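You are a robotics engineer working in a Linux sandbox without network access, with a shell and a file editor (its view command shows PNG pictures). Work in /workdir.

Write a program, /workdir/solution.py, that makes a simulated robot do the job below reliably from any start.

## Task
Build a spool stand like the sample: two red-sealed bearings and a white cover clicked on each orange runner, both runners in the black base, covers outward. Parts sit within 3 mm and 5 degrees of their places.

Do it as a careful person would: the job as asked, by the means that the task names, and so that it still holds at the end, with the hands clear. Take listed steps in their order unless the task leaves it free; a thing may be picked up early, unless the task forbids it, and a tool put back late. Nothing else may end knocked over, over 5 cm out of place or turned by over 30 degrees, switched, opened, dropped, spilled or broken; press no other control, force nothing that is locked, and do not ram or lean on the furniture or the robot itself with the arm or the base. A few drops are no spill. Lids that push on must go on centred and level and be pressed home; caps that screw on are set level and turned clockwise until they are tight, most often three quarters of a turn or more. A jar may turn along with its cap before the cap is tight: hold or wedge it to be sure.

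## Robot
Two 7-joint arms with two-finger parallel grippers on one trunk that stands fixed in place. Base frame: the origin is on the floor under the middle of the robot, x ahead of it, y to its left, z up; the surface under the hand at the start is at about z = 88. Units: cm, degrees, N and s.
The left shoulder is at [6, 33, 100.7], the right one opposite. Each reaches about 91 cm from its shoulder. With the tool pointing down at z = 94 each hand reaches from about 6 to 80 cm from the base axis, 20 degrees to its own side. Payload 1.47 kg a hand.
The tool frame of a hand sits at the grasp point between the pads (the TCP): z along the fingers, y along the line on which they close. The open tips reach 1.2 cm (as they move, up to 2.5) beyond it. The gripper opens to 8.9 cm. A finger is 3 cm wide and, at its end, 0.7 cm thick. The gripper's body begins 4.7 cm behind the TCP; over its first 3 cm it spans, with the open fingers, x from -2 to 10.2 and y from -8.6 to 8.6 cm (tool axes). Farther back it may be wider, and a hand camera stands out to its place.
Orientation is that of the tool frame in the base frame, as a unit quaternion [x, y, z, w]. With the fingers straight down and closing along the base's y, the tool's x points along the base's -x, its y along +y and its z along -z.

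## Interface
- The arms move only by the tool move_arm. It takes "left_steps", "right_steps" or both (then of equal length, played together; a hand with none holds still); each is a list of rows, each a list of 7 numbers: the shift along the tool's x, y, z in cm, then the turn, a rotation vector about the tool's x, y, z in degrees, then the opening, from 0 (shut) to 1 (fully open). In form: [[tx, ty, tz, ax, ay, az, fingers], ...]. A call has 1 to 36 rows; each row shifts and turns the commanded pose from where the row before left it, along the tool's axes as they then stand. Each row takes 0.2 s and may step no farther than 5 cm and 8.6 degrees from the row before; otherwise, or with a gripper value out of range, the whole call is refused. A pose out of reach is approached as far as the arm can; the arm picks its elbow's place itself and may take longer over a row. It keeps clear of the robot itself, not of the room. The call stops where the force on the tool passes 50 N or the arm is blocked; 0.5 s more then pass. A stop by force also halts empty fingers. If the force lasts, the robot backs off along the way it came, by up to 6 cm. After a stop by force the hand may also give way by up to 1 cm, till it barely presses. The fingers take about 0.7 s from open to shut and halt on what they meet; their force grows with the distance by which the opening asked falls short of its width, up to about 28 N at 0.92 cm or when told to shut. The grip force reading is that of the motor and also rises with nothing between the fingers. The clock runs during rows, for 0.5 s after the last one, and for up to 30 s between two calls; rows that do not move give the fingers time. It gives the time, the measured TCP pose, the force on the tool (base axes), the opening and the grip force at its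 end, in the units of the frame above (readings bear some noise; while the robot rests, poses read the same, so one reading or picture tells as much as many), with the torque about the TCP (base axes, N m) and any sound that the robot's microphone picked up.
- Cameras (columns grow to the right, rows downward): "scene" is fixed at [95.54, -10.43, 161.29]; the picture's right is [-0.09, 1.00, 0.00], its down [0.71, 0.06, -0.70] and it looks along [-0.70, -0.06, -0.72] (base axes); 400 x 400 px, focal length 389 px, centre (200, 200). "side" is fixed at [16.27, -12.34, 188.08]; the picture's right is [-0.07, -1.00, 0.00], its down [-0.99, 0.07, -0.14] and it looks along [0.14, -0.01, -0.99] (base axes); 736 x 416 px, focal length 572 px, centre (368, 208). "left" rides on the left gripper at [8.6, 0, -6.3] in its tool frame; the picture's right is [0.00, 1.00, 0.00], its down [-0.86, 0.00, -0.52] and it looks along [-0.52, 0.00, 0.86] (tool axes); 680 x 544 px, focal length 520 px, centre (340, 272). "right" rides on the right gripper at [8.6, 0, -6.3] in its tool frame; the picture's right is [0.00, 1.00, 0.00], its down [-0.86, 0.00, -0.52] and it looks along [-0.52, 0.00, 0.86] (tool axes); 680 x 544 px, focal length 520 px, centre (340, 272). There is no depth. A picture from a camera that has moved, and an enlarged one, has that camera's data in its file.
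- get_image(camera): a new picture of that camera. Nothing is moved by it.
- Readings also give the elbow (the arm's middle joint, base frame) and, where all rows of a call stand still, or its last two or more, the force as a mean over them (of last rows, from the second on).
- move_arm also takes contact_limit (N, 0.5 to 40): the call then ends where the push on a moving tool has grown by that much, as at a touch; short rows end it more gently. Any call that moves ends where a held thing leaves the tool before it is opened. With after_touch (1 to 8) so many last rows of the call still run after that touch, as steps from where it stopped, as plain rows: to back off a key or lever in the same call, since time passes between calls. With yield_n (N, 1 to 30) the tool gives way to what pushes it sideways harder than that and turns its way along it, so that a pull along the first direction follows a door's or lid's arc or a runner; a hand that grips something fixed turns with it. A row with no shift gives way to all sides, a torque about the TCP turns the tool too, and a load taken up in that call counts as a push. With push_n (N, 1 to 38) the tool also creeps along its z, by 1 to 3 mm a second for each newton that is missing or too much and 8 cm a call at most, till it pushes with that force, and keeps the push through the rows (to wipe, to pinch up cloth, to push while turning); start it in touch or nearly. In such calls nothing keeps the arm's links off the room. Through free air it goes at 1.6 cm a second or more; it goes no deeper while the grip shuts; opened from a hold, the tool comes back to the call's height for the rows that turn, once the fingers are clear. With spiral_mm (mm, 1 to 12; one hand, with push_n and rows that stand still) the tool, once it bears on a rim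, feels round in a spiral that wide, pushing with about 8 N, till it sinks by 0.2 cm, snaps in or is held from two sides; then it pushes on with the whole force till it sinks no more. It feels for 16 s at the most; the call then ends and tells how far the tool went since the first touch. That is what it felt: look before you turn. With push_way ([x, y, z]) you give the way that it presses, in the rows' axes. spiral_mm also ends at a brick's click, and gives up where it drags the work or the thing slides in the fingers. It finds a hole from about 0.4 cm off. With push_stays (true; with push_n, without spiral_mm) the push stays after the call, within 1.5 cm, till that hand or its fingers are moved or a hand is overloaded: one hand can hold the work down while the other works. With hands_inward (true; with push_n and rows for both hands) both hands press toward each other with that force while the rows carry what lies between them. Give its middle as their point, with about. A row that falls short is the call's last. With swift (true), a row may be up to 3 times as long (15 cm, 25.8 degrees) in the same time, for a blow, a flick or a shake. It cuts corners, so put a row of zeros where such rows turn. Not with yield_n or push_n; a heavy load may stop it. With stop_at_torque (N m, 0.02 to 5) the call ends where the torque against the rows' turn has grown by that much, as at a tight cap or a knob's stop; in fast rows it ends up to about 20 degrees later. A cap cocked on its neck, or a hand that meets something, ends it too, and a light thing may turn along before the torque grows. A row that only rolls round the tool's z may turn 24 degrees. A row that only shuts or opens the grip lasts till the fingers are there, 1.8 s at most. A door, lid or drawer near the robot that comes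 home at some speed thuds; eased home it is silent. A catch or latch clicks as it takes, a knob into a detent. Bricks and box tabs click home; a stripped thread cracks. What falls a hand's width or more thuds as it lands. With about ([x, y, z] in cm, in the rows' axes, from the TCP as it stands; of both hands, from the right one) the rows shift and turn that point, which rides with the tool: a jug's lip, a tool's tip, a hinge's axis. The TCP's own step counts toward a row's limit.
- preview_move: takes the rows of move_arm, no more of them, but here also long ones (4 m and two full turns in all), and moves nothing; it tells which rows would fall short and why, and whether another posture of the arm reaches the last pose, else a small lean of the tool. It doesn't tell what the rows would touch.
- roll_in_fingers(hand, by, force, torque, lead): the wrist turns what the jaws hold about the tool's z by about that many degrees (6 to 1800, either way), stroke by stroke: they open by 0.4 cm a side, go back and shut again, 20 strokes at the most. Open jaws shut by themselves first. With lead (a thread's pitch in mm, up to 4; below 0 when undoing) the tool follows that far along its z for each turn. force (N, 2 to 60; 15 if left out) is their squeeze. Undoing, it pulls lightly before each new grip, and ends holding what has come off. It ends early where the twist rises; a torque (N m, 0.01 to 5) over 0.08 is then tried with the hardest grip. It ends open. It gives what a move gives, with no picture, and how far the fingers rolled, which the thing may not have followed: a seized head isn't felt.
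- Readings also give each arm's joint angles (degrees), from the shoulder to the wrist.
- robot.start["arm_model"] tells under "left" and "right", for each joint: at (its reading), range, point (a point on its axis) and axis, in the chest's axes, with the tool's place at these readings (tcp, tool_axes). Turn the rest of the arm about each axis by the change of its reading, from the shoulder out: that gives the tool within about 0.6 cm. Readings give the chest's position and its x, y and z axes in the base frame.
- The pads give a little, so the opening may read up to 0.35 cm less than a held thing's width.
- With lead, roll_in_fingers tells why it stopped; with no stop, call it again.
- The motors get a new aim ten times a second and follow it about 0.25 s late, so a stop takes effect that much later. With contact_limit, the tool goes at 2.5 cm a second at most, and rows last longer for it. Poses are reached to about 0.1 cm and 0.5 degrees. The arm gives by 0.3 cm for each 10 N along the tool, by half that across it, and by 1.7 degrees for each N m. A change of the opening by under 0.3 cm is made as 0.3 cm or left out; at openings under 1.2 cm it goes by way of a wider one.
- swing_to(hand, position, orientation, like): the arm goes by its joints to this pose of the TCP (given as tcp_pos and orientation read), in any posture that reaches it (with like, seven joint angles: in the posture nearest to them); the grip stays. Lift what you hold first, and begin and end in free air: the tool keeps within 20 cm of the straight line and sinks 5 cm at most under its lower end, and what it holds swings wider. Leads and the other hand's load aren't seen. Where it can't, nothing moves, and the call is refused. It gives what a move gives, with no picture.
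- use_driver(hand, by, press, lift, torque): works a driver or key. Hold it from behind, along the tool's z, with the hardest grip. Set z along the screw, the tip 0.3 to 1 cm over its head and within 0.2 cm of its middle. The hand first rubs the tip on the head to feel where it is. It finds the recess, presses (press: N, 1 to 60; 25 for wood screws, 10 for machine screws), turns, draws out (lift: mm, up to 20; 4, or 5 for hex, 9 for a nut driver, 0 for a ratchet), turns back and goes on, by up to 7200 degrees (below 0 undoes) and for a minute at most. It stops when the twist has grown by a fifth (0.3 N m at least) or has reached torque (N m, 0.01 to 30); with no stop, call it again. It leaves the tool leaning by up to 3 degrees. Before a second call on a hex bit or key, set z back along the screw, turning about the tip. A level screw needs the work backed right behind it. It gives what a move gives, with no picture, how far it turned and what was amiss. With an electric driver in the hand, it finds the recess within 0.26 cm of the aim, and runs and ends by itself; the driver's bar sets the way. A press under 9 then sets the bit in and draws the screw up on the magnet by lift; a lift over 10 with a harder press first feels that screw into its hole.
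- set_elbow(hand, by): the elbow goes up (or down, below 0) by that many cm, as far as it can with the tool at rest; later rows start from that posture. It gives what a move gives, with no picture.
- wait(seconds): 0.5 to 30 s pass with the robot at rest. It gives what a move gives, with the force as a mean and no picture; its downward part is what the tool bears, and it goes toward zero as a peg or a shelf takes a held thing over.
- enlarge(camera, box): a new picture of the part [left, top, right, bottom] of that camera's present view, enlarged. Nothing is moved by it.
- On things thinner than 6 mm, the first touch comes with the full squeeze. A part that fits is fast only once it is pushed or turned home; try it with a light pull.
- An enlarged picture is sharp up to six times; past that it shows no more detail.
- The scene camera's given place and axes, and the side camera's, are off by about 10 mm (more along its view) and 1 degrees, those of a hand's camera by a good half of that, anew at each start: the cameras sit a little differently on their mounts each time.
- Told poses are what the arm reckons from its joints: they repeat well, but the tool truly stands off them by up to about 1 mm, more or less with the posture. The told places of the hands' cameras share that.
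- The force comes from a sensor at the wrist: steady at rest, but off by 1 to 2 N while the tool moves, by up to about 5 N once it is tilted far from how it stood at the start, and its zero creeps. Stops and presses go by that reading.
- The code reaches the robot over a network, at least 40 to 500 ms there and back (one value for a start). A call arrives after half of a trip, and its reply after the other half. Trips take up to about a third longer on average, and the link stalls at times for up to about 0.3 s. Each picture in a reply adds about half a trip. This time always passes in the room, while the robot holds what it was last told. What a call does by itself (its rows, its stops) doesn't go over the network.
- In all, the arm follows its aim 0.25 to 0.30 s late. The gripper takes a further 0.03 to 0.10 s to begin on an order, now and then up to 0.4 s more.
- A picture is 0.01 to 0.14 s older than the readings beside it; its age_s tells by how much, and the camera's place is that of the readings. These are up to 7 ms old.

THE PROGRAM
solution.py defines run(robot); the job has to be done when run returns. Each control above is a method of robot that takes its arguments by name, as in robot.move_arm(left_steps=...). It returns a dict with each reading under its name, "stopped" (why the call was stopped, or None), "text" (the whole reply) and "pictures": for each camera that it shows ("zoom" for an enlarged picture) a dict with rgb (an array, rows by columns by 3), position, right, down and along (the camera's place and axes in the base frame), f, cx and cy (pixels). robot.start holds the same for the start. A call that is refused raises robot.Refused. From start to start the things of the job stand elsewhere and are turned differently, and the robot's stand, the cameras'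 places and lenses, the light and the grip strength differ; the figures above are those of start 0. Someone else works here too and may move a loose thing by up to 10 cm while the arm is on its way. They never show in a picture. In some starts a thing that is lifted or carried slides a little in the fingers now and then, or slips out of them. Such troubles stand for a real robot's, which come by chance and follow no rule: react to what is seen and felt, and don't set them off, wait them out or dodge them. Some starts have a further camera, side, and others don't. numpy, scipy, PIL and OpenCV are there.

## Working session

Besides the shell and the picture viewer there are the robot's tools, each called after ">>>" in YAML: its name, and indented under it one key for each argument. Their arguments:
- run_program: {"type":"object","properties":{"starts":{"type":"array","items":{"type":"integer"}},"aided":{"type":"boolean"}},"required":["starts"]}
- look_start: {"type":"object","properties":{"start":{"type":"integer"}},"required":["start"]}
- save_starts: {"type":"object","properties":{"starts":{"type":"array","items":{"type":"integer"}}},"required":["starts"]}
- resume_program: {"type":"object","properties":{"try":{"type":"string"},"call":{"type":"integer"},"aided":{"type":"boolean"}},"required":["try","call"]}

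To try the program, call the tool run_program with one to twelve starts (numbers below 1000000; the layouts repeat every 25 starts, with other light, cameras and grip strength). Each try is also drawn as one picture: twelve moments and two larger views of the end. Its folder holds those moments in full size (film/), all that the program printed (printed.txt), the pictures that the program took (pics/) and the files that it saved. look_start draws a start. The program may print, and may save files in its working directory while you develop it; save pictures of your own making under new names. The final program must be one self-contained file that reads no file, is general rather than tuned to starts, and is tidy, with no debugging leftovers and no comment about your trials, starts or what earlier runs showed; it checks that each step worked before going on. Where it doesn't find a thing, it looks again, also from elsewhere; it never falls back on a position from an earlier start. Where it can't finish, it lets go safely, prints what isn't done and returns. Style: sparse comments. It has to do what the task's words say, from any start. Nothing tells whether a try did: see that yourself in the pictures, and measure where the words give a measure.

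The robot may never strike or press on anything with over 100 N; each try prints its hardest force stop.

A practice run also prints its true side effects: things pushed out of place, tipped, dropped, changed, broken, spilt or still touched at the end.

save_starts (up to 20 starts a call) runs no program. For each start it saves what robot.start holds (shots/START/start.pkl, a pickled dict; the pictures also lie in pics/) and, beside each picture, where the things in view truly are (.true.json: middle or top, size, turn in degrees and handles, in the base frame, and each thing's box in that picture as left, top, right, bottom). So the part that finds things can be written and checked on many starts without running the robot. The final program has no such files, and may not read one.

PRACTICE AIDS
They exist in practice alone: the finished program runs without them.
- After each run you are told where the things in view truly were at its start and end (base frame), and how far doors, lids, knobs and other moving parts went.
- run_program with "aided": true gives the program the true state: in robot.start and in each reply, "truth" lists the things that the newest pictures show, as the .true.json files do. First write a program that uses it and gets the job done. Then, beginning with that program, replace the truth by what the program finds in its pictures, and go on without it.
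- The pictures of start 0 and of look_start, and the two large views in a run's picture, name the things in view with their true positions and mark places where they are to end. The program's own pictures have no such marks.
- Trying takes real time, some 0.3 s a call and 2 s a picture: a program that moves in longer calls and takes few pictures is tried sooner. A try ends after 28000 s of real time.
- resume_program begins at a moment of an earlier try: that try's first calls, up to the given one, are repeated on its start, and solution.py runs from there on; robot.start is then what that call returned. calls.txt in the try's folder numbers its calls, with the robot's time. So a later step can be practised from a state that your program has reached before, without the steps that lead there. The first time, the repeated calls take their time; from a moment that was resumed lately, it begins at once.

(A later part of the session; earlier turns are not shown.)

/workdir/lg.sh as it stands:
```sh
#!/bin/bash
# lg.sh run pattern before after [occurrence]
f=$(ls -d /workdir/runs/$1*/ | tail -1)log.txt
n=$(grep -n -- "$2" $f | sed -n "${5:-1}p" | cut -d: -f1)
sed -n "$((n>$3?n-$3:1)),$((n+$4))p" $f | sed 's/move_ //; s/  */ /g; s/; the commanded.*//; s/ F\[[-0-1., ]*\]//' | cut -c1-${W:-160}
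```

>>> run_program:
  starts: [1034,1037,1038,1040,1043,1044,1045,1046,1047,1048,1049,1050]
  aided: true

```text
start 1034: the program ran to its end; ended at 652 s after 321 calls; force stops 0; side effects: none; picture: runs/025_start1034/film.png
truly, at the start (base frame, cm): stand base middle [51.2, -6.5, 88.7], turned 57.0 degrees; runner middle [35.4, 15.9, 89.1], turned 73.0 degrees; red-sealed bearing middle [37.4, -10.1, 88.3], turned 62.0 degrees; red-sealed bearing middle [38.7, -3.6, 88.3], turned -101.0 degrees; runner middle [47.6, 13.6, 89.1], turned -75.0 degrees; red-sealed bearing middle [38.0, 1.2, 88.3], turned 158.0 degrees; red-sealed bearing middle [57.0, -19.0, 88.3], turned 125.0 degrees; runner cover middle [34.2, -24.8, 88.5], turned -73.0 degrees; runner cover middle [45.4, -25.1, 88.5], turned 116.0 degrees; sample stand middle [47.0, -41.9, 90.8], turned -125.0 degrees; spares case latch middle [60.6, 22.0, 96.5], slid to 0.0 (shut 0.0, open 2.6); spares case lid middle [66.6, 17.7, 97.7], turned to -0.0 degrees (shut 0.0, open 96.0); spares case middle [66.4, 17.9, 92.4], turned -125.0 degrees; printer door middle [79.3, 2.9, 105.3], turned to 57.1 degrees (shut 0.0, open 100.0)
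truly, at the end (base frame, cm): stand base middle [51.3, -6.3, 88.7], turned 58.0 degrees; runner middle [49.5, -5.2, 90.8], turned -122.0 degrees; red-sealed bearing middle [50.9, -11.0, 92.4], turned -122.0 degrees; red-sealed bearing middle [47.2, -8.8, 92.4], turned 58.0 degrees; runner middle [53.0, -7.4, 90.8], turned 58.0 degrees; red-sealed bearing middle [51.6, -1.6, 92.4], turned 58.0 degrees; red-sealed bearing middle [55.3, -3.9, 92.4], turned 58.0 degrees; runner cover middle [48.6, -4.7, 91.3], turned -122.0 degrees; runner cover middle [53.9, -8.0, 91.3], turned 58.0 degrees; sample stand middle [47.0, -41.9, 90.8], turned -125.0 degrees; spares case latch middle [60.6, 22.0, 96.5], slid to 0.0 (shut 0.0, open 2.6); spares case lid middle [66.6, 17.7, 97.7], turned to -0.0 degrees (shut 0.0, open 96.0)
truly, parts that move: spares case latch slides from 0 (shut) to 26 (open) mm: 0 at the start, 0 to 0 on the way, 0 at the end; spares case lid turns from 0 (shut) to 96 (open) degrees: -0 at the start, -0 to -0 on the way, -0 at the end; printer door turns from 0 (shut) to 100 (open) degrees: 57.1 at the start, 57.1 to 57.1 on the way, 57.1 at the end; upper lamp neck turns from -25 (shut) to 25 (open) degrees: 0 at the start, 0 to 0 on the way, 0 at the end; black screwdriver trigger slides from 0 (shut) to 5 (open) mm: -0 at the start, -0 to -0 on the way, -0 at the end; bit case lid turns from 0 (shut) to 110 (open) degrees: -0 at the start, -0 to -0 on the way, -0 at the end
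Setback: a runner slipped out of the left hand.
Setback: a cover slipped out of the right hand.
Setback: a bearing slipped out of the left hand.
JUDGE [[0.07, 0.05], [0.09, 0.08], [0.05, 0.09, 0.12, 0.08]]
calls 320 cpu 73 overhang -0.2

start 1037: the program ran to its end; ended at 615 s after 325 calls; force stops 0; side effects: ss cover on the floor; picture: runs/025_start1037/film.png
truly, at the start (base frame, cm): stand base middle [77.3, -16.0, 88.7], turned 125.0 degrees; runner middle [53.7, 10.1, 89.1], turned -75.0 degrees; red-sealed bearing middle [58.1, -6.7, 88.3], turned 3.0 degrees; red-sealed bearing middle [51.1, -5.9, 88.3], turned -178.0 degrees; runner middle [64.3, 5.0, 89.1], turned -116.0 degrees; red-sealed bearing middle [70.6, -32.1, 88.3], turned 117.0 degrees; red-sealed bearing middle [64.1, -5.9, 88.3], turned 72.0 degrees; runner cover middle [55.2, -15.8, 88.5], turned -169.0 degrees; runner cover middle [59.3, -30.1, 88.5], turned -114.0 degrees
truly, at the end (base frame, cm): stand base middle [77.3, -16.0, 88.7], turned 125.0 degrees; runner middle [53.7, 10.1, 89.1], turned -75.0 degrees; red-sealed bearing middle [56.4, 6.4, 89.2], turned 2.0 degrees; red-sealed bearing middle [54.3, 14.6, 89.2], turned 127.0 degrees; runner middle [64.3, 5.0, 89.1], turned -116.0 degrees; red-sealed bearing middle [70.6, -32.1, 88.3], turned 117.0 degrees; red-sealed bearing middle [64.1, -5.9, 88.3], turned 72.0 degrees; runner cover middle [67.5, -19.7, 0.5], turned -2.0 degrees; runner cover middle [59.3, -30.1, 88.5], turned -114.0 degrees
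truly, parts that move: printer door turns from 0 (shut) to 100 (open) degrees: 57.1 at the start, 57.1 to 57.1 on the way, 57.1 at the end; spares case latch slides from 0 (shut) to 26 (open) mm: 0 at the start, 0 to 0 on the way, 0 at the end; spares case lid turns from 0 (shut) to 96 (open) degrees: -0 at the start, -0 to -0 on the way, -0 at the end
Setback: a bearing slipped out of the left hand.
Setback: a cover slipped out of the right hand.
Setback: a cover cannot be found.
Setback: a cover cannot be found.
Setback: a cover cannot be found.
Setback: a cover cannot be found.
Setback: a cover cannot be found.
Setback: a cover cannot be found.
Setback: a cover cannot be found.
Setback: a cover cannot be found.
Setback: a cover cannot be found.
Setback: a cover cannot be found.
Setback: a cover cannot be found.
Setback: a cover cannot be found.
Setback: a cover cannot be found.
Setback: a cover cannot be found.
Setback: a cover cannot be found.
Setback: a cover cannot be found.
Not finished, as the work no longer gets on: 2 bearing(s) not mounted, 2 cover(s) not mounted, 2 runner(s) not mounted.
JUDGE [[35.03, 24.72], [84.49, 19.97], [26.41, 34.21, 14.2, 12.68]]
calls 324 cpu 69 overhang -1.0

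start 1038: the program ran to its end; ended at 723 s after 401 calls; force stops 0; side effects: none; picture: runs/025_start1038/film.png
truly, at the start (base frame, cm): stand base middle [69.2, -8.4, 88.7], turned -59.0 degrees; runner middle [52.8, 10.7, 89.1], turned -50.0 degrees; red-sealed bearing middle [58.3, -7.3, 88.3], turned -62.0 degrees; red-sealed bearing middle [57.3, -0.7, 88.3], turned 63.0 degrees; runner middle [66.6, 7.2, 89.1], turned -48.0 degrees; red-sealed bearing middle [55.4, -14.7, 88.3], turned -50.0 degrees; red-sealed bearing middle [49.3, -9.8, 88.3], turned -150.0 degrees; runner cover middle [55.9, -23.6, 88.5], turned -91.0 degrees; runner cover middle [69.4, -23.0, 88.5], turned 8.0 degrees
truly, at the end (base frame, cm): stand base middle [63.5, -11.8, 88.7], turned -57.0 degrees; runner middle [61.7, -12.9, 90.8], turned -57.0 degrees; red-sealed bearing middle [63.9, -16.5, 92.4], turned -57.0 degrees; red-sealed bearing middle [59.3, -9.4, 92.4], turned -57.0 degrees; runner middle [65.2, -10.6, 90.8], turned 123.0 degrees; red-sealed bearing middle [63.0, -7.1, 92.4], turned 123.0 degrees; red-sealed bearing middle [67.6, -14.1, 92.4], turned -57.0 degrees; runner cover middle [60.8, -13.5, 91.3], turned -57.0 degrees; runner cover middle [66.1, -10.1, 91.3], turned 123.0 degrees; sample stand middle [62.6, -38.0, 90.8], turned -139.0 degrees
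truly, parts that move: spares case latch slides from 0 (shut) to 26 (open) mm: 0 at the start, 0 to 0 on the way, 0 at the end; spares case lid turns from 0 (shut) to 96 (open) degrees: -0 at the start, -0 to -0 on the way, -0 at the end; printer door turns from 0 (shut) to 100 (open) degrees: 57.1 at the start, 57.1 to 57.1 on the way, 57.1 at the end; lamp key slides from 0 (shut) to 2 (open) mm: -0 at the start, -0 to -0 on the way, -0 at the end
Setback: a bearing slipped out of the right hand.
Setback: a cover slipped out of the right hand.
Setback: a runner slipped out of the left hand.
Setback: a base slipped out of the right hand.
Setback: a runner slipped out of the right hand.
JUDGE [[0.09, 0.09], [0.11, 0.04], [0.11, 0.12, 0.05, 0.08]]
calls 400 cpu 101 overhang 0.2

start 1040: the program ran to its end; ended at 1022 s after 557 calls; force stops 0; side effects: none; picture: runs/025_start1040/film.png
truly, at the start (base frame, cm): stand base middle [71.0, -17.6, 88.7], turned -25.0 degrees; runner middle [49.3, -2.0, 89.1], turned 116.0 degrees; red-sealed bearing middle [57.1, -9.7, 88.3], turned -14.0 degrees; red-sealed bearing middle [51.4, -20.6, 88.3], turned 94.0 degrees; runner middle [59.6, 0.4, 89.1], turned -87.0 degrees; red-sealed bearing middle [65.4, -7.0, 88.3], turned 28.0 degrees; red-sealed bearing middle [66.5, -31.3, 88.3], turned 120.0 degrees; runner cover middle [50.4, -33.6, 88.5], turned -103.0 degrees; runner cover middle [60.8, -32.7, 88.5], turned -93.0 degrees; spares case latch middle [75.6, 12.0, 96.5], slid to 0.0 (shut 0.0, open 2.6); spares case lid middle [81.6, 7.7, 97.7], turned to -0.0 degrees (shut 0.0, open 96.0); sample stand middle [64.3, -50.6, 90.8], turned -130.0 degrees; spares case middle [81.4,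 7.9, 92.4], turned -125.0 degrees
truly, at the end (base frame, cm): stand base middle [65.2, -17.8, 88.7], turned -27.0 degrees; runner middle [64.3, -19.6, 90.8], turned -27.0 degrees; red-sealed bearing middle [69.9, -17.8, 92.4], turned -27.0 degrees; red-sealed bearing middle [68.0, -21.6, 92.4], turned -27.0 degrees; runner middle [66.1, -15.9, 90.8], turned 153.0 degrees; red-sealed bearing middle [60.5, -17.8, 92.4], turned -27.0 degrees; red-sealed bearing middle [62.4, -14.0, 92.4], turned 153.0 degrees; runner cover middle [66.6, -15.0, 91.3], turned 153.0 degrees; runner cover middle [63.8, -20.6, 91.3], turned -27.0 degrees; sample stand middle [64.3, -50.6, 90.8], turned -130.0 degrees
truly, parts that move: spares case latch slides from 0 (shut) to 26 (open) mm: 0 at the start, 0 to 0 on the way, 0 at the end; spares case lid turns from 0 (shut) to 96 (open) degrees: -0 at the start, -0 to -0 on the way, -0 at the end; printer door turns from 0 (shut) to 100 (open) degrees: 57.1 at the start, 57.1 to 57.1 on the way, 57.1 at the end; lamp key slides from 0 (shut) to 2 (open) mm: -0 at the start, -0 to -0 on the way, -0 at the end; black screwdriver trigger slides from 0 (shut) to 5 (open) mm: -0 at the start, -0 to -0 on the way, -0 at the end
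Setback: a bearing slipped out of the right hand.
Setback: a cover slipped out of the right hand.
Setback: the runner has moved out of reach.
Setback: a runner slipped out of the right hand.
Setback: a base slipped out of the right hand.
Setback: a runner slipped out of the right hand.
JUDGE [[0.05, 0.09], [0.06, 0.06], [0.06, 0.06, 0.06, 0.06]]
calls 556 cpu 98 overhang 0.4

start 1043: the program ran to its end; ended at 456 s after 264 calls; force stops 0; side effects: ss bearing is still touched; picture: runs/025_start1043/film.png
truly, at the start (base frame, cm): stand base middle [47.6, -10.5, 88.7], turned 89.0 degrees; runner middle [33.7, 5.9, 89.1], turned -95.0 degrees; red-sealed bearing middle [63.5, -6.8, 88.3], turned 51.0 degrees; red-sealed bearing middle [37.1, 17.0, 88.3], turned 127.0 degrees; runner middle [49.6, 7.5, 89.1], turned -91.0 degrees; red-sealed bearing middle [42.8, 2.5, 88.3], turned 47.0 degrees; red-sealed bearing middle [56.4, -6.6, 88.3], turned -179.0 degrees; runner cover middle [37.7, -20.9, 88.5], turned 83.0 degrees; runner cover middle [50.5, -26.4, 88.5], turned -63.0 degrees; spares case latch middle [60.6, 22.0, 96.5], slid to 0.0 (shut 0.0, open 2.6); spares case lid middle [66.6, 17.7, 97.7], turned to -0.0 degrees (shut 0.0, open 96.0); sample stand middle [49.9, -41.6, 90.8], turned -130.0 degrees; spares case middle [66.4, 17.9, 92.4], turned -125.0 degrees; printer door middle [79.3, 2.9, 105.3], turned to 57.1 degrees (shut 0.0, open 100.0); printed pulley middle [69.5, -26.2, 88.5], turned -90.0 degrees
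truly, at the end (base frame, cm): stand base middle [47.6, -10.5, 88.7], turned 89.0 degrees; runner middle [33.8, 5.9, 89.1], turned -95.0 degrees; red-sealed bearing middle [63.5, -6.8, 88.3], turned 51.0 degrees; red-sealed bearing middle [10.2, 2.4, 14.3], turned 145.0 degrees; runner middle [49.6, 7.5, 89.1], turned -91.0 degrees; red-sealed bearing middle [43.7, 9.4, 88.3], turned 42.0 degrees; red-sealed bearing middle [56.4, -6.6, 88.3], turned -179.0 degrees; runner cover middle [37.7, -20.9, 88.5], turned 83.0 degrees; runner cover middle [50.5, -26.4, 88.5], turned -63.0 degrees; blue plug middle [34.6, 49.9, 88.5], turned -90.0 degrees; sample stand middle [49.9, -41.6, 90.8], turned -130.0 degrees; spares case latch middle [60.6, 22.0, 96.5], slid to 0.0 (shut 0.0, open 2.6); spares case lid middle [66.6, 17.7, 97.7], turned to -0.0 degrees (shut 0.0, open 96.0)
truly, parts that move: spares case latch slides from 0 (shut) to 26 (open) mm: 0 at the start, 0 to 0 on the way, 0 at the end; spares case lid turns from 0 (shut) to 96 (open) degrees: -0 at the start, -0 to -0 on the way, -0 at the end; printer door turns from 0 (shut) to 100 (open) degrees: 57.1 at the start, 57.1 to 57.1 on the way, 57.1 at the end
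Setback: a bearing has moved.
Setback: a bearing slipped out of the right hand.
Setback: a bearing cannot be found.
Setback: a bearing cannot be found.
Setback: a bearing cannot be found.
Setback: a bearing cannot be found.
Setback: a bearing cannot be found.
Setback: a bearing cannot be found.
Setback: a bearing cannot be found.
Setback: a bearing cannot be found.
Setback: a bearing cannot be found.
Setback: a bearing cannot be found.
Setback: a bearing cannot be found.
Setback: a bearing cannot be found.
Setback: a bearing cannot be found.
Setback: a bearing cannot be found.
Setback: a bearing cannot be found.
Not finished, as the work no longer gets on: 4 bearing(s) not mounted, 2 cover(s) not mounted, 2 runner(s) not mounted.
JUDGE [[20.22, 18.11], [12.79, 16.1], [14.3, 78.22, 16.29, 7.78]]
calls 263 cpu 35 overhang 0.3

start 1044: the program ran to its end; ended at 660 s after 347 calls; force stops 0; side effects: none; picture: runs/025_start1044/film.png
truly, at the start (base frame, cm): stand base middle [54.1, -12.5, 88.7], turned 8.0 degrees; runner middle [34.7, 20.4, 89.1], turned 120.0 degrees; red-sealed bearing middle [48.9, 1.9, 88.3], turned 128.0 degrees; red-sealed bearing middle [32.8, -8.5, 88.3], turned -9.0 degrees; runner middle [49.0, 12.0, 89.1], turned -99.0 degrees; red-sealed bearing middle [37.1, -3.3, 88.3], turned 149.0 degrees; red-sealed bearing middle [41.3, 2.4, 88.3], turned -110.0 degrees; runner cover middle [36.0, -18.3, 88.5], turned -90.0 degrees; runner cover middle [51.9, -22.6, 88.5], turned 172.0 degrees; spares case latch middle [60.6, 22.0, 96.5], slid to 0.0 (shut 0.0, open 2.6); sample stand middle [46.3, -40.7, 90.8], turned -111.0 degrees; spares case lid middle [66.6, 17.7, 97.7], turned to -0.0 degrees (shut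 0.0, open 96.0); spares case middle [66.4, 17.9, 92.4], turned -125.0 degrees; printed pulley middle [69.5, -26.2, 88.5], turned -90.0 degrees; printed pulley middle [71.0, -22.0, 88.5], turned -90.0 degrees
truly, at the end (base frame, cm): stand base middle [54.1, -12.3, 88.7], turned 8.0 degrees; runner middle [53.8, -10.3, 90.8], turned -173.0 degrees; red-sealed bearing middle [49.6, -10.7, 92.4], turned -173.0 degrees; red-sealed bearing middle [58.5, -13.9, 92.4], turned -173.0 degrees; runner middle [54.3, -14.3, 90.8], turned 8.0 degrees; red-sealed bearing middle [50.2, -15.0, 92.4], turned 8.0 degrees; red-sealed bearing middle [57.9, -9.6, 92.4], turned 7.0 degrees; runner cover middle [53.6, -9.2, 91.3], turned -173.0 degrees; runner cover middle [54.5, -15.4, 91.3], turned 8.0 degrees; sample stand middle [46.3, -40.7, 90.8], turned -111.0 degrees; blue plug middle [34.7, 49.9, 88.5], turned -90.0 degrees; spares case latch middle [60.6, 22.0, 96.5], slid to 0.0 (shut 0.0, open 2.6); spares case lid middle [66.6, 17.7, 97.7], turned to -0.0 degrees (shut 0.0, open 96.0)
truly, parts that move: spares case latch slides from 0 (shut) to 26 (open) mm: 0 at the start, 0 to 0 on the way, 0 at the end; spares case lid turns from 0 (shut) to 96 (open) degrees: -0 at the start, -0 to -0 on the way, -0 at the end; printer door turns from 0 (shut) to 100 (open) degrees: 57.1 at the start, 57.1 to 57.1 on the way, 57.1 at the end
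Setback: a bearing slipped out of the left hand.
Setback: a cover slipped out of the left hand.
Setback: a runner slipped out of the right hand.
Setback: a runner slipped out of the left hand.
JUDGE [[0.04, 0.1], [0.08, 0.06], [0.08, 0.11, 0.06, 0.09]]
calls 346 cpu 80 overhang -0.1

start 1045: the program ran to its end; ended at 653 s after 355 calls; force stops 0; side effects: none; picture: runs/025_start1045/film.png
truly, at the start (base frame, cm): stand base middle [70.2, -13.6, 88.7], turned -139.0 degrees; runner middle [51.9, 22.5, 89.1], turned -28.0 degrees; red-sealed bearing middle [60.6, -2.0, 88.3], turned -63.0 degrees; red-sealed bearing middle [51.8, 4.1, 88.3], turned 118.0 degrees; runner middle [60.4, 9.1, 89.1], turned -72.0 degrees; red-sealed bearing middle [54.9, -2.5, 88.3], turned 76.0 degrees; red-sealed bearing middle [67.1, -26.1, 88.3], turned -46.0 degrees; runner cover middle [50.4, -26.2, 88.5], turned -83.0 degrees; runner cover middle [57.0, -23.7, 88.5], turned -86.0 degrees; sample stand middle [53.2, -41.2, 90.8], turned -130.0 degrees
truly, at the end (base frame, cm): stand base middle [65.0, -18.0, 88.7], turned -136.0 degrees; runner middle [63.5, -16.5, 90.8], turned -137.0 degrees; red-sealed bearing middle [63.4, -22.5, 92.4], turned -136.0 degrees; red-sealed bearing middle [66.5, -13.5, 92.4], turned -137.0 degrees; runner middle [66.4, -19.5, 90.8], turned 44.0 degrees; red-sealed bearing middle [60.4, -19.3, 92.4], turned 43.0 degrees; red-sealed bearing middle [69.5, -16.6, 92.4], turned -136.0 degrees; runner cover middle [67.1, -20.2, 91.3], turned 44.0 degrees; runner cover middle [62.8, -15.7, 91.3], turned -137.0 degrees; sample stand middle [53.2, -41.2, 90.8], turned -130.0 degrees; blue plug middle [49.7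, 49.9, 88.5], turned -90.0 degrees
truly, parts that move: printer door turns from 0 (shut) to 100 (open) degrees: 57.1 at the start, 57.1 to 57.1 on the way, 57.1 at the end; spares case latch slides from 0 (shut) to 26 (open) mm: 0 at the start, 0 to 0 on the way, 0 at the end; spares case lid turns from 0 (shut) to 96 (open) degrees: -0 at the start, -0 to -0 on the way, -0 at the end
Setback: a runner slipped out of the left hand.
Setback: a bearing slipped out of the left hand.
Setback: a cover slipped out of the right hand.
Setback: a base slipped out of the right hand.
Setback: a runner slipped out of the left hand.
JUDGE [[0.09, 0.05], [0.07, 0.09], [0.08, 0.07, 0.12, 0.06]]
calls 354 cpu 84 overhang -0.2

start 1046: the program ran to its end; ended at 654 s after 370 calls; force stops 0; side effects: none; picture: runs/025_start1046/film.png
truly, at the start (base frame, cm): stand base middle [81.3, -6.0, 88.7], turned 104.0 degrees; runner middle [55.7, 11.1, 89.1], turned 81.0 degrees; red-sealed bearing middle [54.0, -20.7, 88.3], turned -108.0 degrees; red-sealed bearing middle [51.2, -6.3, 88.3], turned 175.0 degrees; runner middle [64.7, 8.2, 89.1], turned -80.0 degrees; red-sealed bearing middle [65.1, -6.0, 88.3], turned -57.0 degrees; red-sealed bearing middle [68.9, -14.6, 88.3], turned -18.0 degrees; runner cover middle [57.8, -14.3, 88.5], turned -175.0 degrees; runner cover middle [65.4, -24.2, 88.5], turned 170.0 degrees; sample stand middle [61.1, -38.2, 90.8], turned -98.0 degrees
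truly, at the end (base frame, cm): stand base middle [69.4, -16.2, 88.7], turned 98.0 degrees; runner middle [67.4, -16.5, 90.8], turned -82.0 degrees; red-sealed bearing middle [71.0, -11.8, 92.4], turned -13.0 degrees; red-sealed bearing middle [66.6, -12.4, 92.4], turned 98.0 degrees; runner middle [71.4, -15.9, 90.8], turned 97.0 degrees; red-sealed bearing middle [67.8, -20.7, 92.4], turned -82.0 degrees; red-sealed bearing middle [72.1, -20.1, 92.4], turned -83.0 degrees; runner cover middle [66.3, -16.6, 91.3], turned -82.0 degrees; runner cover middle [72.5, -15.8, 91.3], turned 97.0 degrees; blue plug middle [54.7, 49.9, 88.5], turned -90.0 degrees; sample stand middle [61.1, -38.2, 90.8], turned -98.0 degrees
truly, parts that move: spares case latch slides from 0 (shut) to 26 (open) mm: 0 at the start, 0 to 0 on the way, 0 at the end; spares case lid turns from 0 (shut) to 96 (open) degrees: -0 at the start, -0 to -0 on the way, -0 at the end; printer door turns from 0 (shut) to 100 (open) degrees: 57.1 at the start, 57.1 to 57.1 on the way, 57.1 at the end
Setback: a runner slipped out of the right hand.
Setback: a bearing slipped out of the right hand.
Setback: a cover slipped out of the right hand.
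Setback: the left hand missed a runner.
Setback: a runner slipped out of the left hand.
JUDGE [[0.04, 0.04], [0.06, 0.06], [0.11, 0.12, 0.08, 0.06]]
calls 369 cpu 86 overhang -0.5

start 1047: the program ran to its end; ended at 759 s after 367 calls; force stops 0; side effects: none; picture: runs/025_start1047/film.png
truly, at the start (base frame, cm): stand base middle [63.4, -5.4, 88.7], turned 93.0 degrees; runner middle [45.2, 1.5, 89.1], turned -56.0 degrees; red-sealed bearing middle [42.5, -17.1, 88.3], turned -26.0 degrees; red-sealed bearing middle [40.8, -29.0, 88.3], turned 121.0 degrees; runner middle [56.9, 14.0, 89.1], turned -106.0 degrees; red-sealed bearing middle [43.7, -8.5, 88.3], turned -9.0 degrees; red-sealed bearing middle [41.7, 11.5, 88.3], turned -118.0 degrees; runner cover middle [65.1, -21.1, 88.5], turned 94.0 degrees; runner cover middle [52.7, -22.3, 88.5], turned -50.0 degrees; sample stand middle [51.1, -42.3, 90.8], turned -119.0 degrees; spares case latch middle [70.6, 22.0, 96.5], slid to 0.0 (shut 0.0, open 2.6)
truly, at the end (base frame, cm): stand base middle [63.7, -5.3, 88.7], turned 93.0 degrees; runner middle [65.7, -5.2, 90.8], turned 93.0 degrees; red-sealed bearing middle [61.2, -1.2, 92.4], turned -87.0 degrees; red-sealed bearing middle [61.7, -9.6, 92.4], turned 93.0 degrees; runner middle [61.6, -5.4, 90.8], turned -87.0 degrees; red-sealed bearing middle [65.6, -1.0, 92.4], turned -87.0 degrees; red-sealed bearing middle [66.1, -9.4, 92.4], turned 93.0 degrees; runner cover middle [66.7, -5.1, 91.3], turned 93.0 degrees; runner cover middle [60.5, -5.5, 91.3], turned -87.0 degrees; sample stand middle [51.1, -42.3, 90.8], turned -119.0 degrees; blue plug middle [44.7, 49.9, 88.5], turned -90.0 degrees
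truly, parts that move: spares case latch slides from 0 (shut) to 26 (open) mm: 0 at the start, 0 to 0 on the way, 0 at the end; upper lamp neck turns from -25 (shut) to 25 (open) degrees: 0 at the start, 0 to 0 on the way, 0 at the end; spares case lid turns from 0 (shut) to 96 (open) degrees: -0 at the start, -0 to -0 on the way, -0 at the end; printer door turns from 0 (shut) to 100 (open) degrees: 57.1 at the start, 57.1 to 57.1 on the way, 57.1 at the end
Setback: a bearing has moved.
Setback: a bearing slipped out of the right hand.
Setback: a cover slipped out of the right hand.
Setback: a cover slipped out of the right hand.
Setback: a runner slipped out of the left hand.
Setback: a runner slipped out of the right hand.
JUDGE [[0.06, 0.06], [0.11, 0.12], [0.14, 0.09, 0.06, 0.06]]
calls 366 cpu 84 overhang -0.0

start 1048: the program ran to its end; ended at 777 s after 445 calls; force stops 0; side effects: none; picture: runs/025_start1048/film.png
truly, at the start (base frame, cm): stand base middle [70.7, -29.6, 88.7], turned -175.0 degrees; runner middle [50.5, -3.0, 89.1], turned 88.0 degrees; red-sealed bearing middle [55.2, -13.5, 88.3], turned -4.0 degrees; red-sealed bearing middle [56.5, 16.2, 88.3], turned -140.0 degrees; runner middle [62.9, 3.4, 89.1], turned -78.0 degrees; red-sealed bearing middle [56.9, -7.8, 88.3], turned 54.0 degrees; red-sealed bearing middle [57.5, -24.8, 88.3], turned -23.0 degrees; runner cover middle [66.2, -14.0, 88.5], turned -170.0 degrees; runner cover middle [54.9, -30.8, 88.5], turned -174.0 degrees; sample stand middle [59.9, -45.1, 90.8], turned -144.0 degrees
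truly, at the end (base frame, cm): stand base middle [70.7, -29.6, 88.7], turned -175.0 degrees; runner middle [50.6, -12.1, 89.1], turned 89.0 degrees; red-sealed bearing middle [51.9, -8.2, 89.1], turned 46.0 degrees; red-sealed bearing middle [49.0, -7.8, 89.2], turned -173.0 degrees; runner middle [48.7, 9.9, 89.1], turned -106.0 degrees; red-sealed bearing middle [48.8, -16.3, 89.2], turned 72.0 degrees; red-sealed bearing middle [51.5, 13.5, 89.2], turned 13.0 degrees; runner cover middle [50.0, -12.1, 90.2], turned 89.0 degrees; runner cover middle [54.9, -30.8, 88.5], turned -174.0 degrees; sample stand middle [59.9, -45.1, 90.8], turned -144.0 degrees
truly, parts that move: printer door turns from 0 (shut) to 100 (open) degrees: 57.1 at the start, 57.1 to 57.1 on the way, 57.1 at the end; spares case latch slides from 0 (shut) to 26 (open) mm: 0 at the start, 0 to 0 on the way, 0 at the end; spares case lid turns from 0 (shut) to 96 (open) degrees: -0 at the start, -0 to -0 on the way, -0 at the end
Setback: a bearing slipped out of the right hand.
Setback: the bearing is out of reach.
Setback: a runner slipped out of the right hand.
Setback: a bearing cannot be found.
Setback: a bearing cannot be found.
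Setback: a bearing cannot be found.
Setback: a bearing cannot be found.
Setback: a bearing cannot be found.
Setback: a bearing cannot be found.
Setback: a bearing cannot be found.
Setback: a bearing cannot be found.
Setback: a bearing cannot be found.
Setback: a bearing cannot be found.
Setback: a bearing cannot be found.
Setback: a bearing cannot be found.
Setback: a bearing cannot be found.
Setback: a bearing cannot be found.
Setback: a bearing cannot be found.
Setback: a bearing cannot be found.
Setback: a bearing cannot be found.
Not finished, as the work no longer gets on: 1 bearing(s) not mounted, 1 cover(s) not mounted, 2 runner(s) not mounted.
JUDGE [[25.27, 43.38], [25.03, 16.36], [24.58, 26.67, 21.22, 44.02]]
calls 444 cpu 63 overhang -0.0

start 1049: the program ran to its end; ended at 832 s after 458 calls; force stops 1, the hardest at 50 N; side effects: none; picture: runs/025_start1049/film.png
truly, at the start (base frame, cm): stand base middle [72.3, -9.7, 88.7], turned -7.0 degrees; runner middle [55.5, 14.1, 89.1], turned -82.0 degrees; red-sealed bearing middle [61.0, -3.1, 88.3], turned -98.0 degrees; red-sealed bearing middle [61.5, -12.1, 88.3], turned -38.0 degrees; runner middle [66.6, 9.4, 89.1], turned -110.0 degrees; red-sealed bearing middle [51.4, -18.7, 88.3], turned 55.0 degrees; red-sealed bearing middle [64.9, -18.4, 88.3], turned 166.0 degrees; runner cover middle [56.3, -28.2, 88.5], turned -117.0 degrees; runner cover middle [71.6, -24.9, 88.5], turned 113.0 degrees
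truly, at the end (base frame, cm): stand base middle [62.9, -13.8, 88.7], turned -14.0 degrees; runner middle [62.4, -15.8, 90.8], turned -14.0 degrees; red-sealed bearing middle [58.3, -14.9, 92.4], turned -14.0 degrees; red-sealed bearing middle [66.4, -17.0, 92.4], turned -14.0 degrees; runner middle [63.4, -11.8, 90.8], turned 165.0 degrees; red-sealed bearing middle [67.5, -12.8, 92.4], turned -15.0 degrees; red-sealed bearing middle [59.3, -10.7, 92.4], turned 165.0 degrees; runner cover middle [62.1, -16.8, 91.3], turned -14.0 degrees; runner cover middle [63.7, -10.8, 91.3], turned 165.0 degrees; blue plug middle [54.7, 44.9, 88.5], turned -90.0 degrees
truly, parts that move: printer door turns from 0 (shut) to 100 (open) degrees: 57.1 at the start, 57.1 to 57.1 on the way, 57.1 at the end; spares case latch slides from 0 (shut) to 26 (open) mm: 0 at the start, 0 to 0 on the way, 0 at the end; spares case lid turns from 0 (shut) to 96 (open) degrees: -0 at the start, -0 to -0 on the way, -0 at the end
Setback: a runner slipped out of the left hand.
Setback: a bearing slipped out of the left hand.
Setback: a cover slipped out of the right hand.
Setback: a base slipped out of the right hand.
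Setback: the right hand cannot get the runner onto its seat.
JUDGE [[0.03, 0.03], [0.06, 0.06], [0.06, 0.13, 0.08, 0.06]]
calls 457 cpu 85 overhang -0.8

start 1050: the program ran to its end; ended at 883 s after 438 calls; force stops 0; side effects: none; picture: runs/025_start1050/film.png
truly, at the start (base frame, cm): stand base middle [40.3, -16.2, 88.7], turned 86.0 degrees; runner middle [29.6, -0.4, 89.1], turned -116.0 degrees; red-sealed bearing middle [31.6, -43.3, 88.3], turned 8.0 degrees; red-sealed bearing middle [27.3, 17.2, 88.3], turned 62.0 degrees; runner middle [44.8, 10.0, 89.1], turned -91.0 degrees; red-sealed bearing middle [37.9, -1.5, 88.3], turned -121.0 degrees; red-sealed bearing middle [29.1, -14.8, 88.3], turned 55.0 degrees; runner cover middle [28.6, -24.6, 88.5], turned 41.0 degrees; runner cover middle [54.6, -18.4, 88.5], turned -14.0 degrees; sample stand middle [40.7, -47.0, 90.8], turned -110.0 degrees; ball bearing middle [66.3, -40.4, 88.3], turned -90.0 degrees; printed pulley middle [64.5, -31.2, 88.5], turned -90.0 degrees; ball bearing middle [67.8, -36.2, 88.3], turned -90.0 degrees; spares case latch middle [55.6, 17.0, 96.5], slid to 0.0 (shut 0.0, open 2.6); pliers middle [72.0, -49.8, 88.8], turned -10.0 degrees; spares case lid middle [61.6, 12.7, 97.7], turned to -0.0 degrees (shut 0.0, open 96.0)
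truly, at the end (base frame, cm): stand base middle [40.5, -16.2, 88.7], turned 87.0 degrees; runner middle [38.5, -16.1, 90.8], turned -94.0 degrees; red-sealed bearing middle [42.9, -12.1, 92.4], turned 87.0 degrees; red-sealed bearing middle [42.4, -20.5, 92.4], turned -93.0 degrees; runner middle [42.6, -16.3, 90.8], turned 87.0 degrees; red-sealed bearing middle [38.6, -11.9, 92.4], turned -93.0 degrees; red-sealed bearing middle [38.0, -20.3, 92.4], turned 87.0 degrees; runner cover middle [43.7, -16.4, 91.3], turned 87.0 degrees; runner cover middle [37.4, -16.0, 91.3], turned -94.0 degrees; blue plug middle [29.6, 44.9, 88.5], turned -90.0 degrees; sample stand middle [40.7, -47.0, 90.8], turned -110.0 degrees; spares case latch middle [55.6, 17.0, 96.5], slid to 0.0 (shut 0.0, open 2.6); spares case lid middle [61.6, 12.7, 97.7], turned to -0.0 degrees (shut 0.0, open 96.0); printed pulley middle [64.5, -31.2, 88.5], turned -90.0 degrees; spares case middle [61.4, 12.9, 92.4], turned -125.0 degrees; ball bearing middle [66.3, -40.4, 88.3], turned -90.0 degrees
truly, parts that move: spares case latch slides from 0 (shut) to 26 (open) mm: 0 at the start, 0 to 0 on the way, 0 at the end; spares case lid turns from 0 (shut) to 96 (open) degrees: -0 at the start, -0 to -0 on the way, -0 at the end; printer door turns from 0 (shut) to 100 (open) degrees: 57.1 at the start, 57.1 to 57.1 on the way, 57.1 at the end; upper lamp neck turns from -25 (shut) to 25 (open) degrees: 0 at the start, 0 to 0 on the way, 0 at the end; bit case lid turns from 0 (shut) to 110 (open) degrees: -0 at the start, -0 to -0 on the way, -0 at the end; lamp key slides from 0 (shut) to 2 (open) mm: -0 at the start, -0 to -0 on the way, -0 at the end
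Setback: a bearing slipped out of the right hand.
Setback: the left hand missed a bearing.
Setback: a cover slipped out of the right hand.
Setback: a runner slipped out of the right hand.
Setback: the bearing cannot be made out in the fingers.
JUDGE [[0.06, 0.06], [0.12, 0.06], [0.06, 0.06, 0.06, 0.14]]
calls 437 cpu 90 overhang 1.9
```

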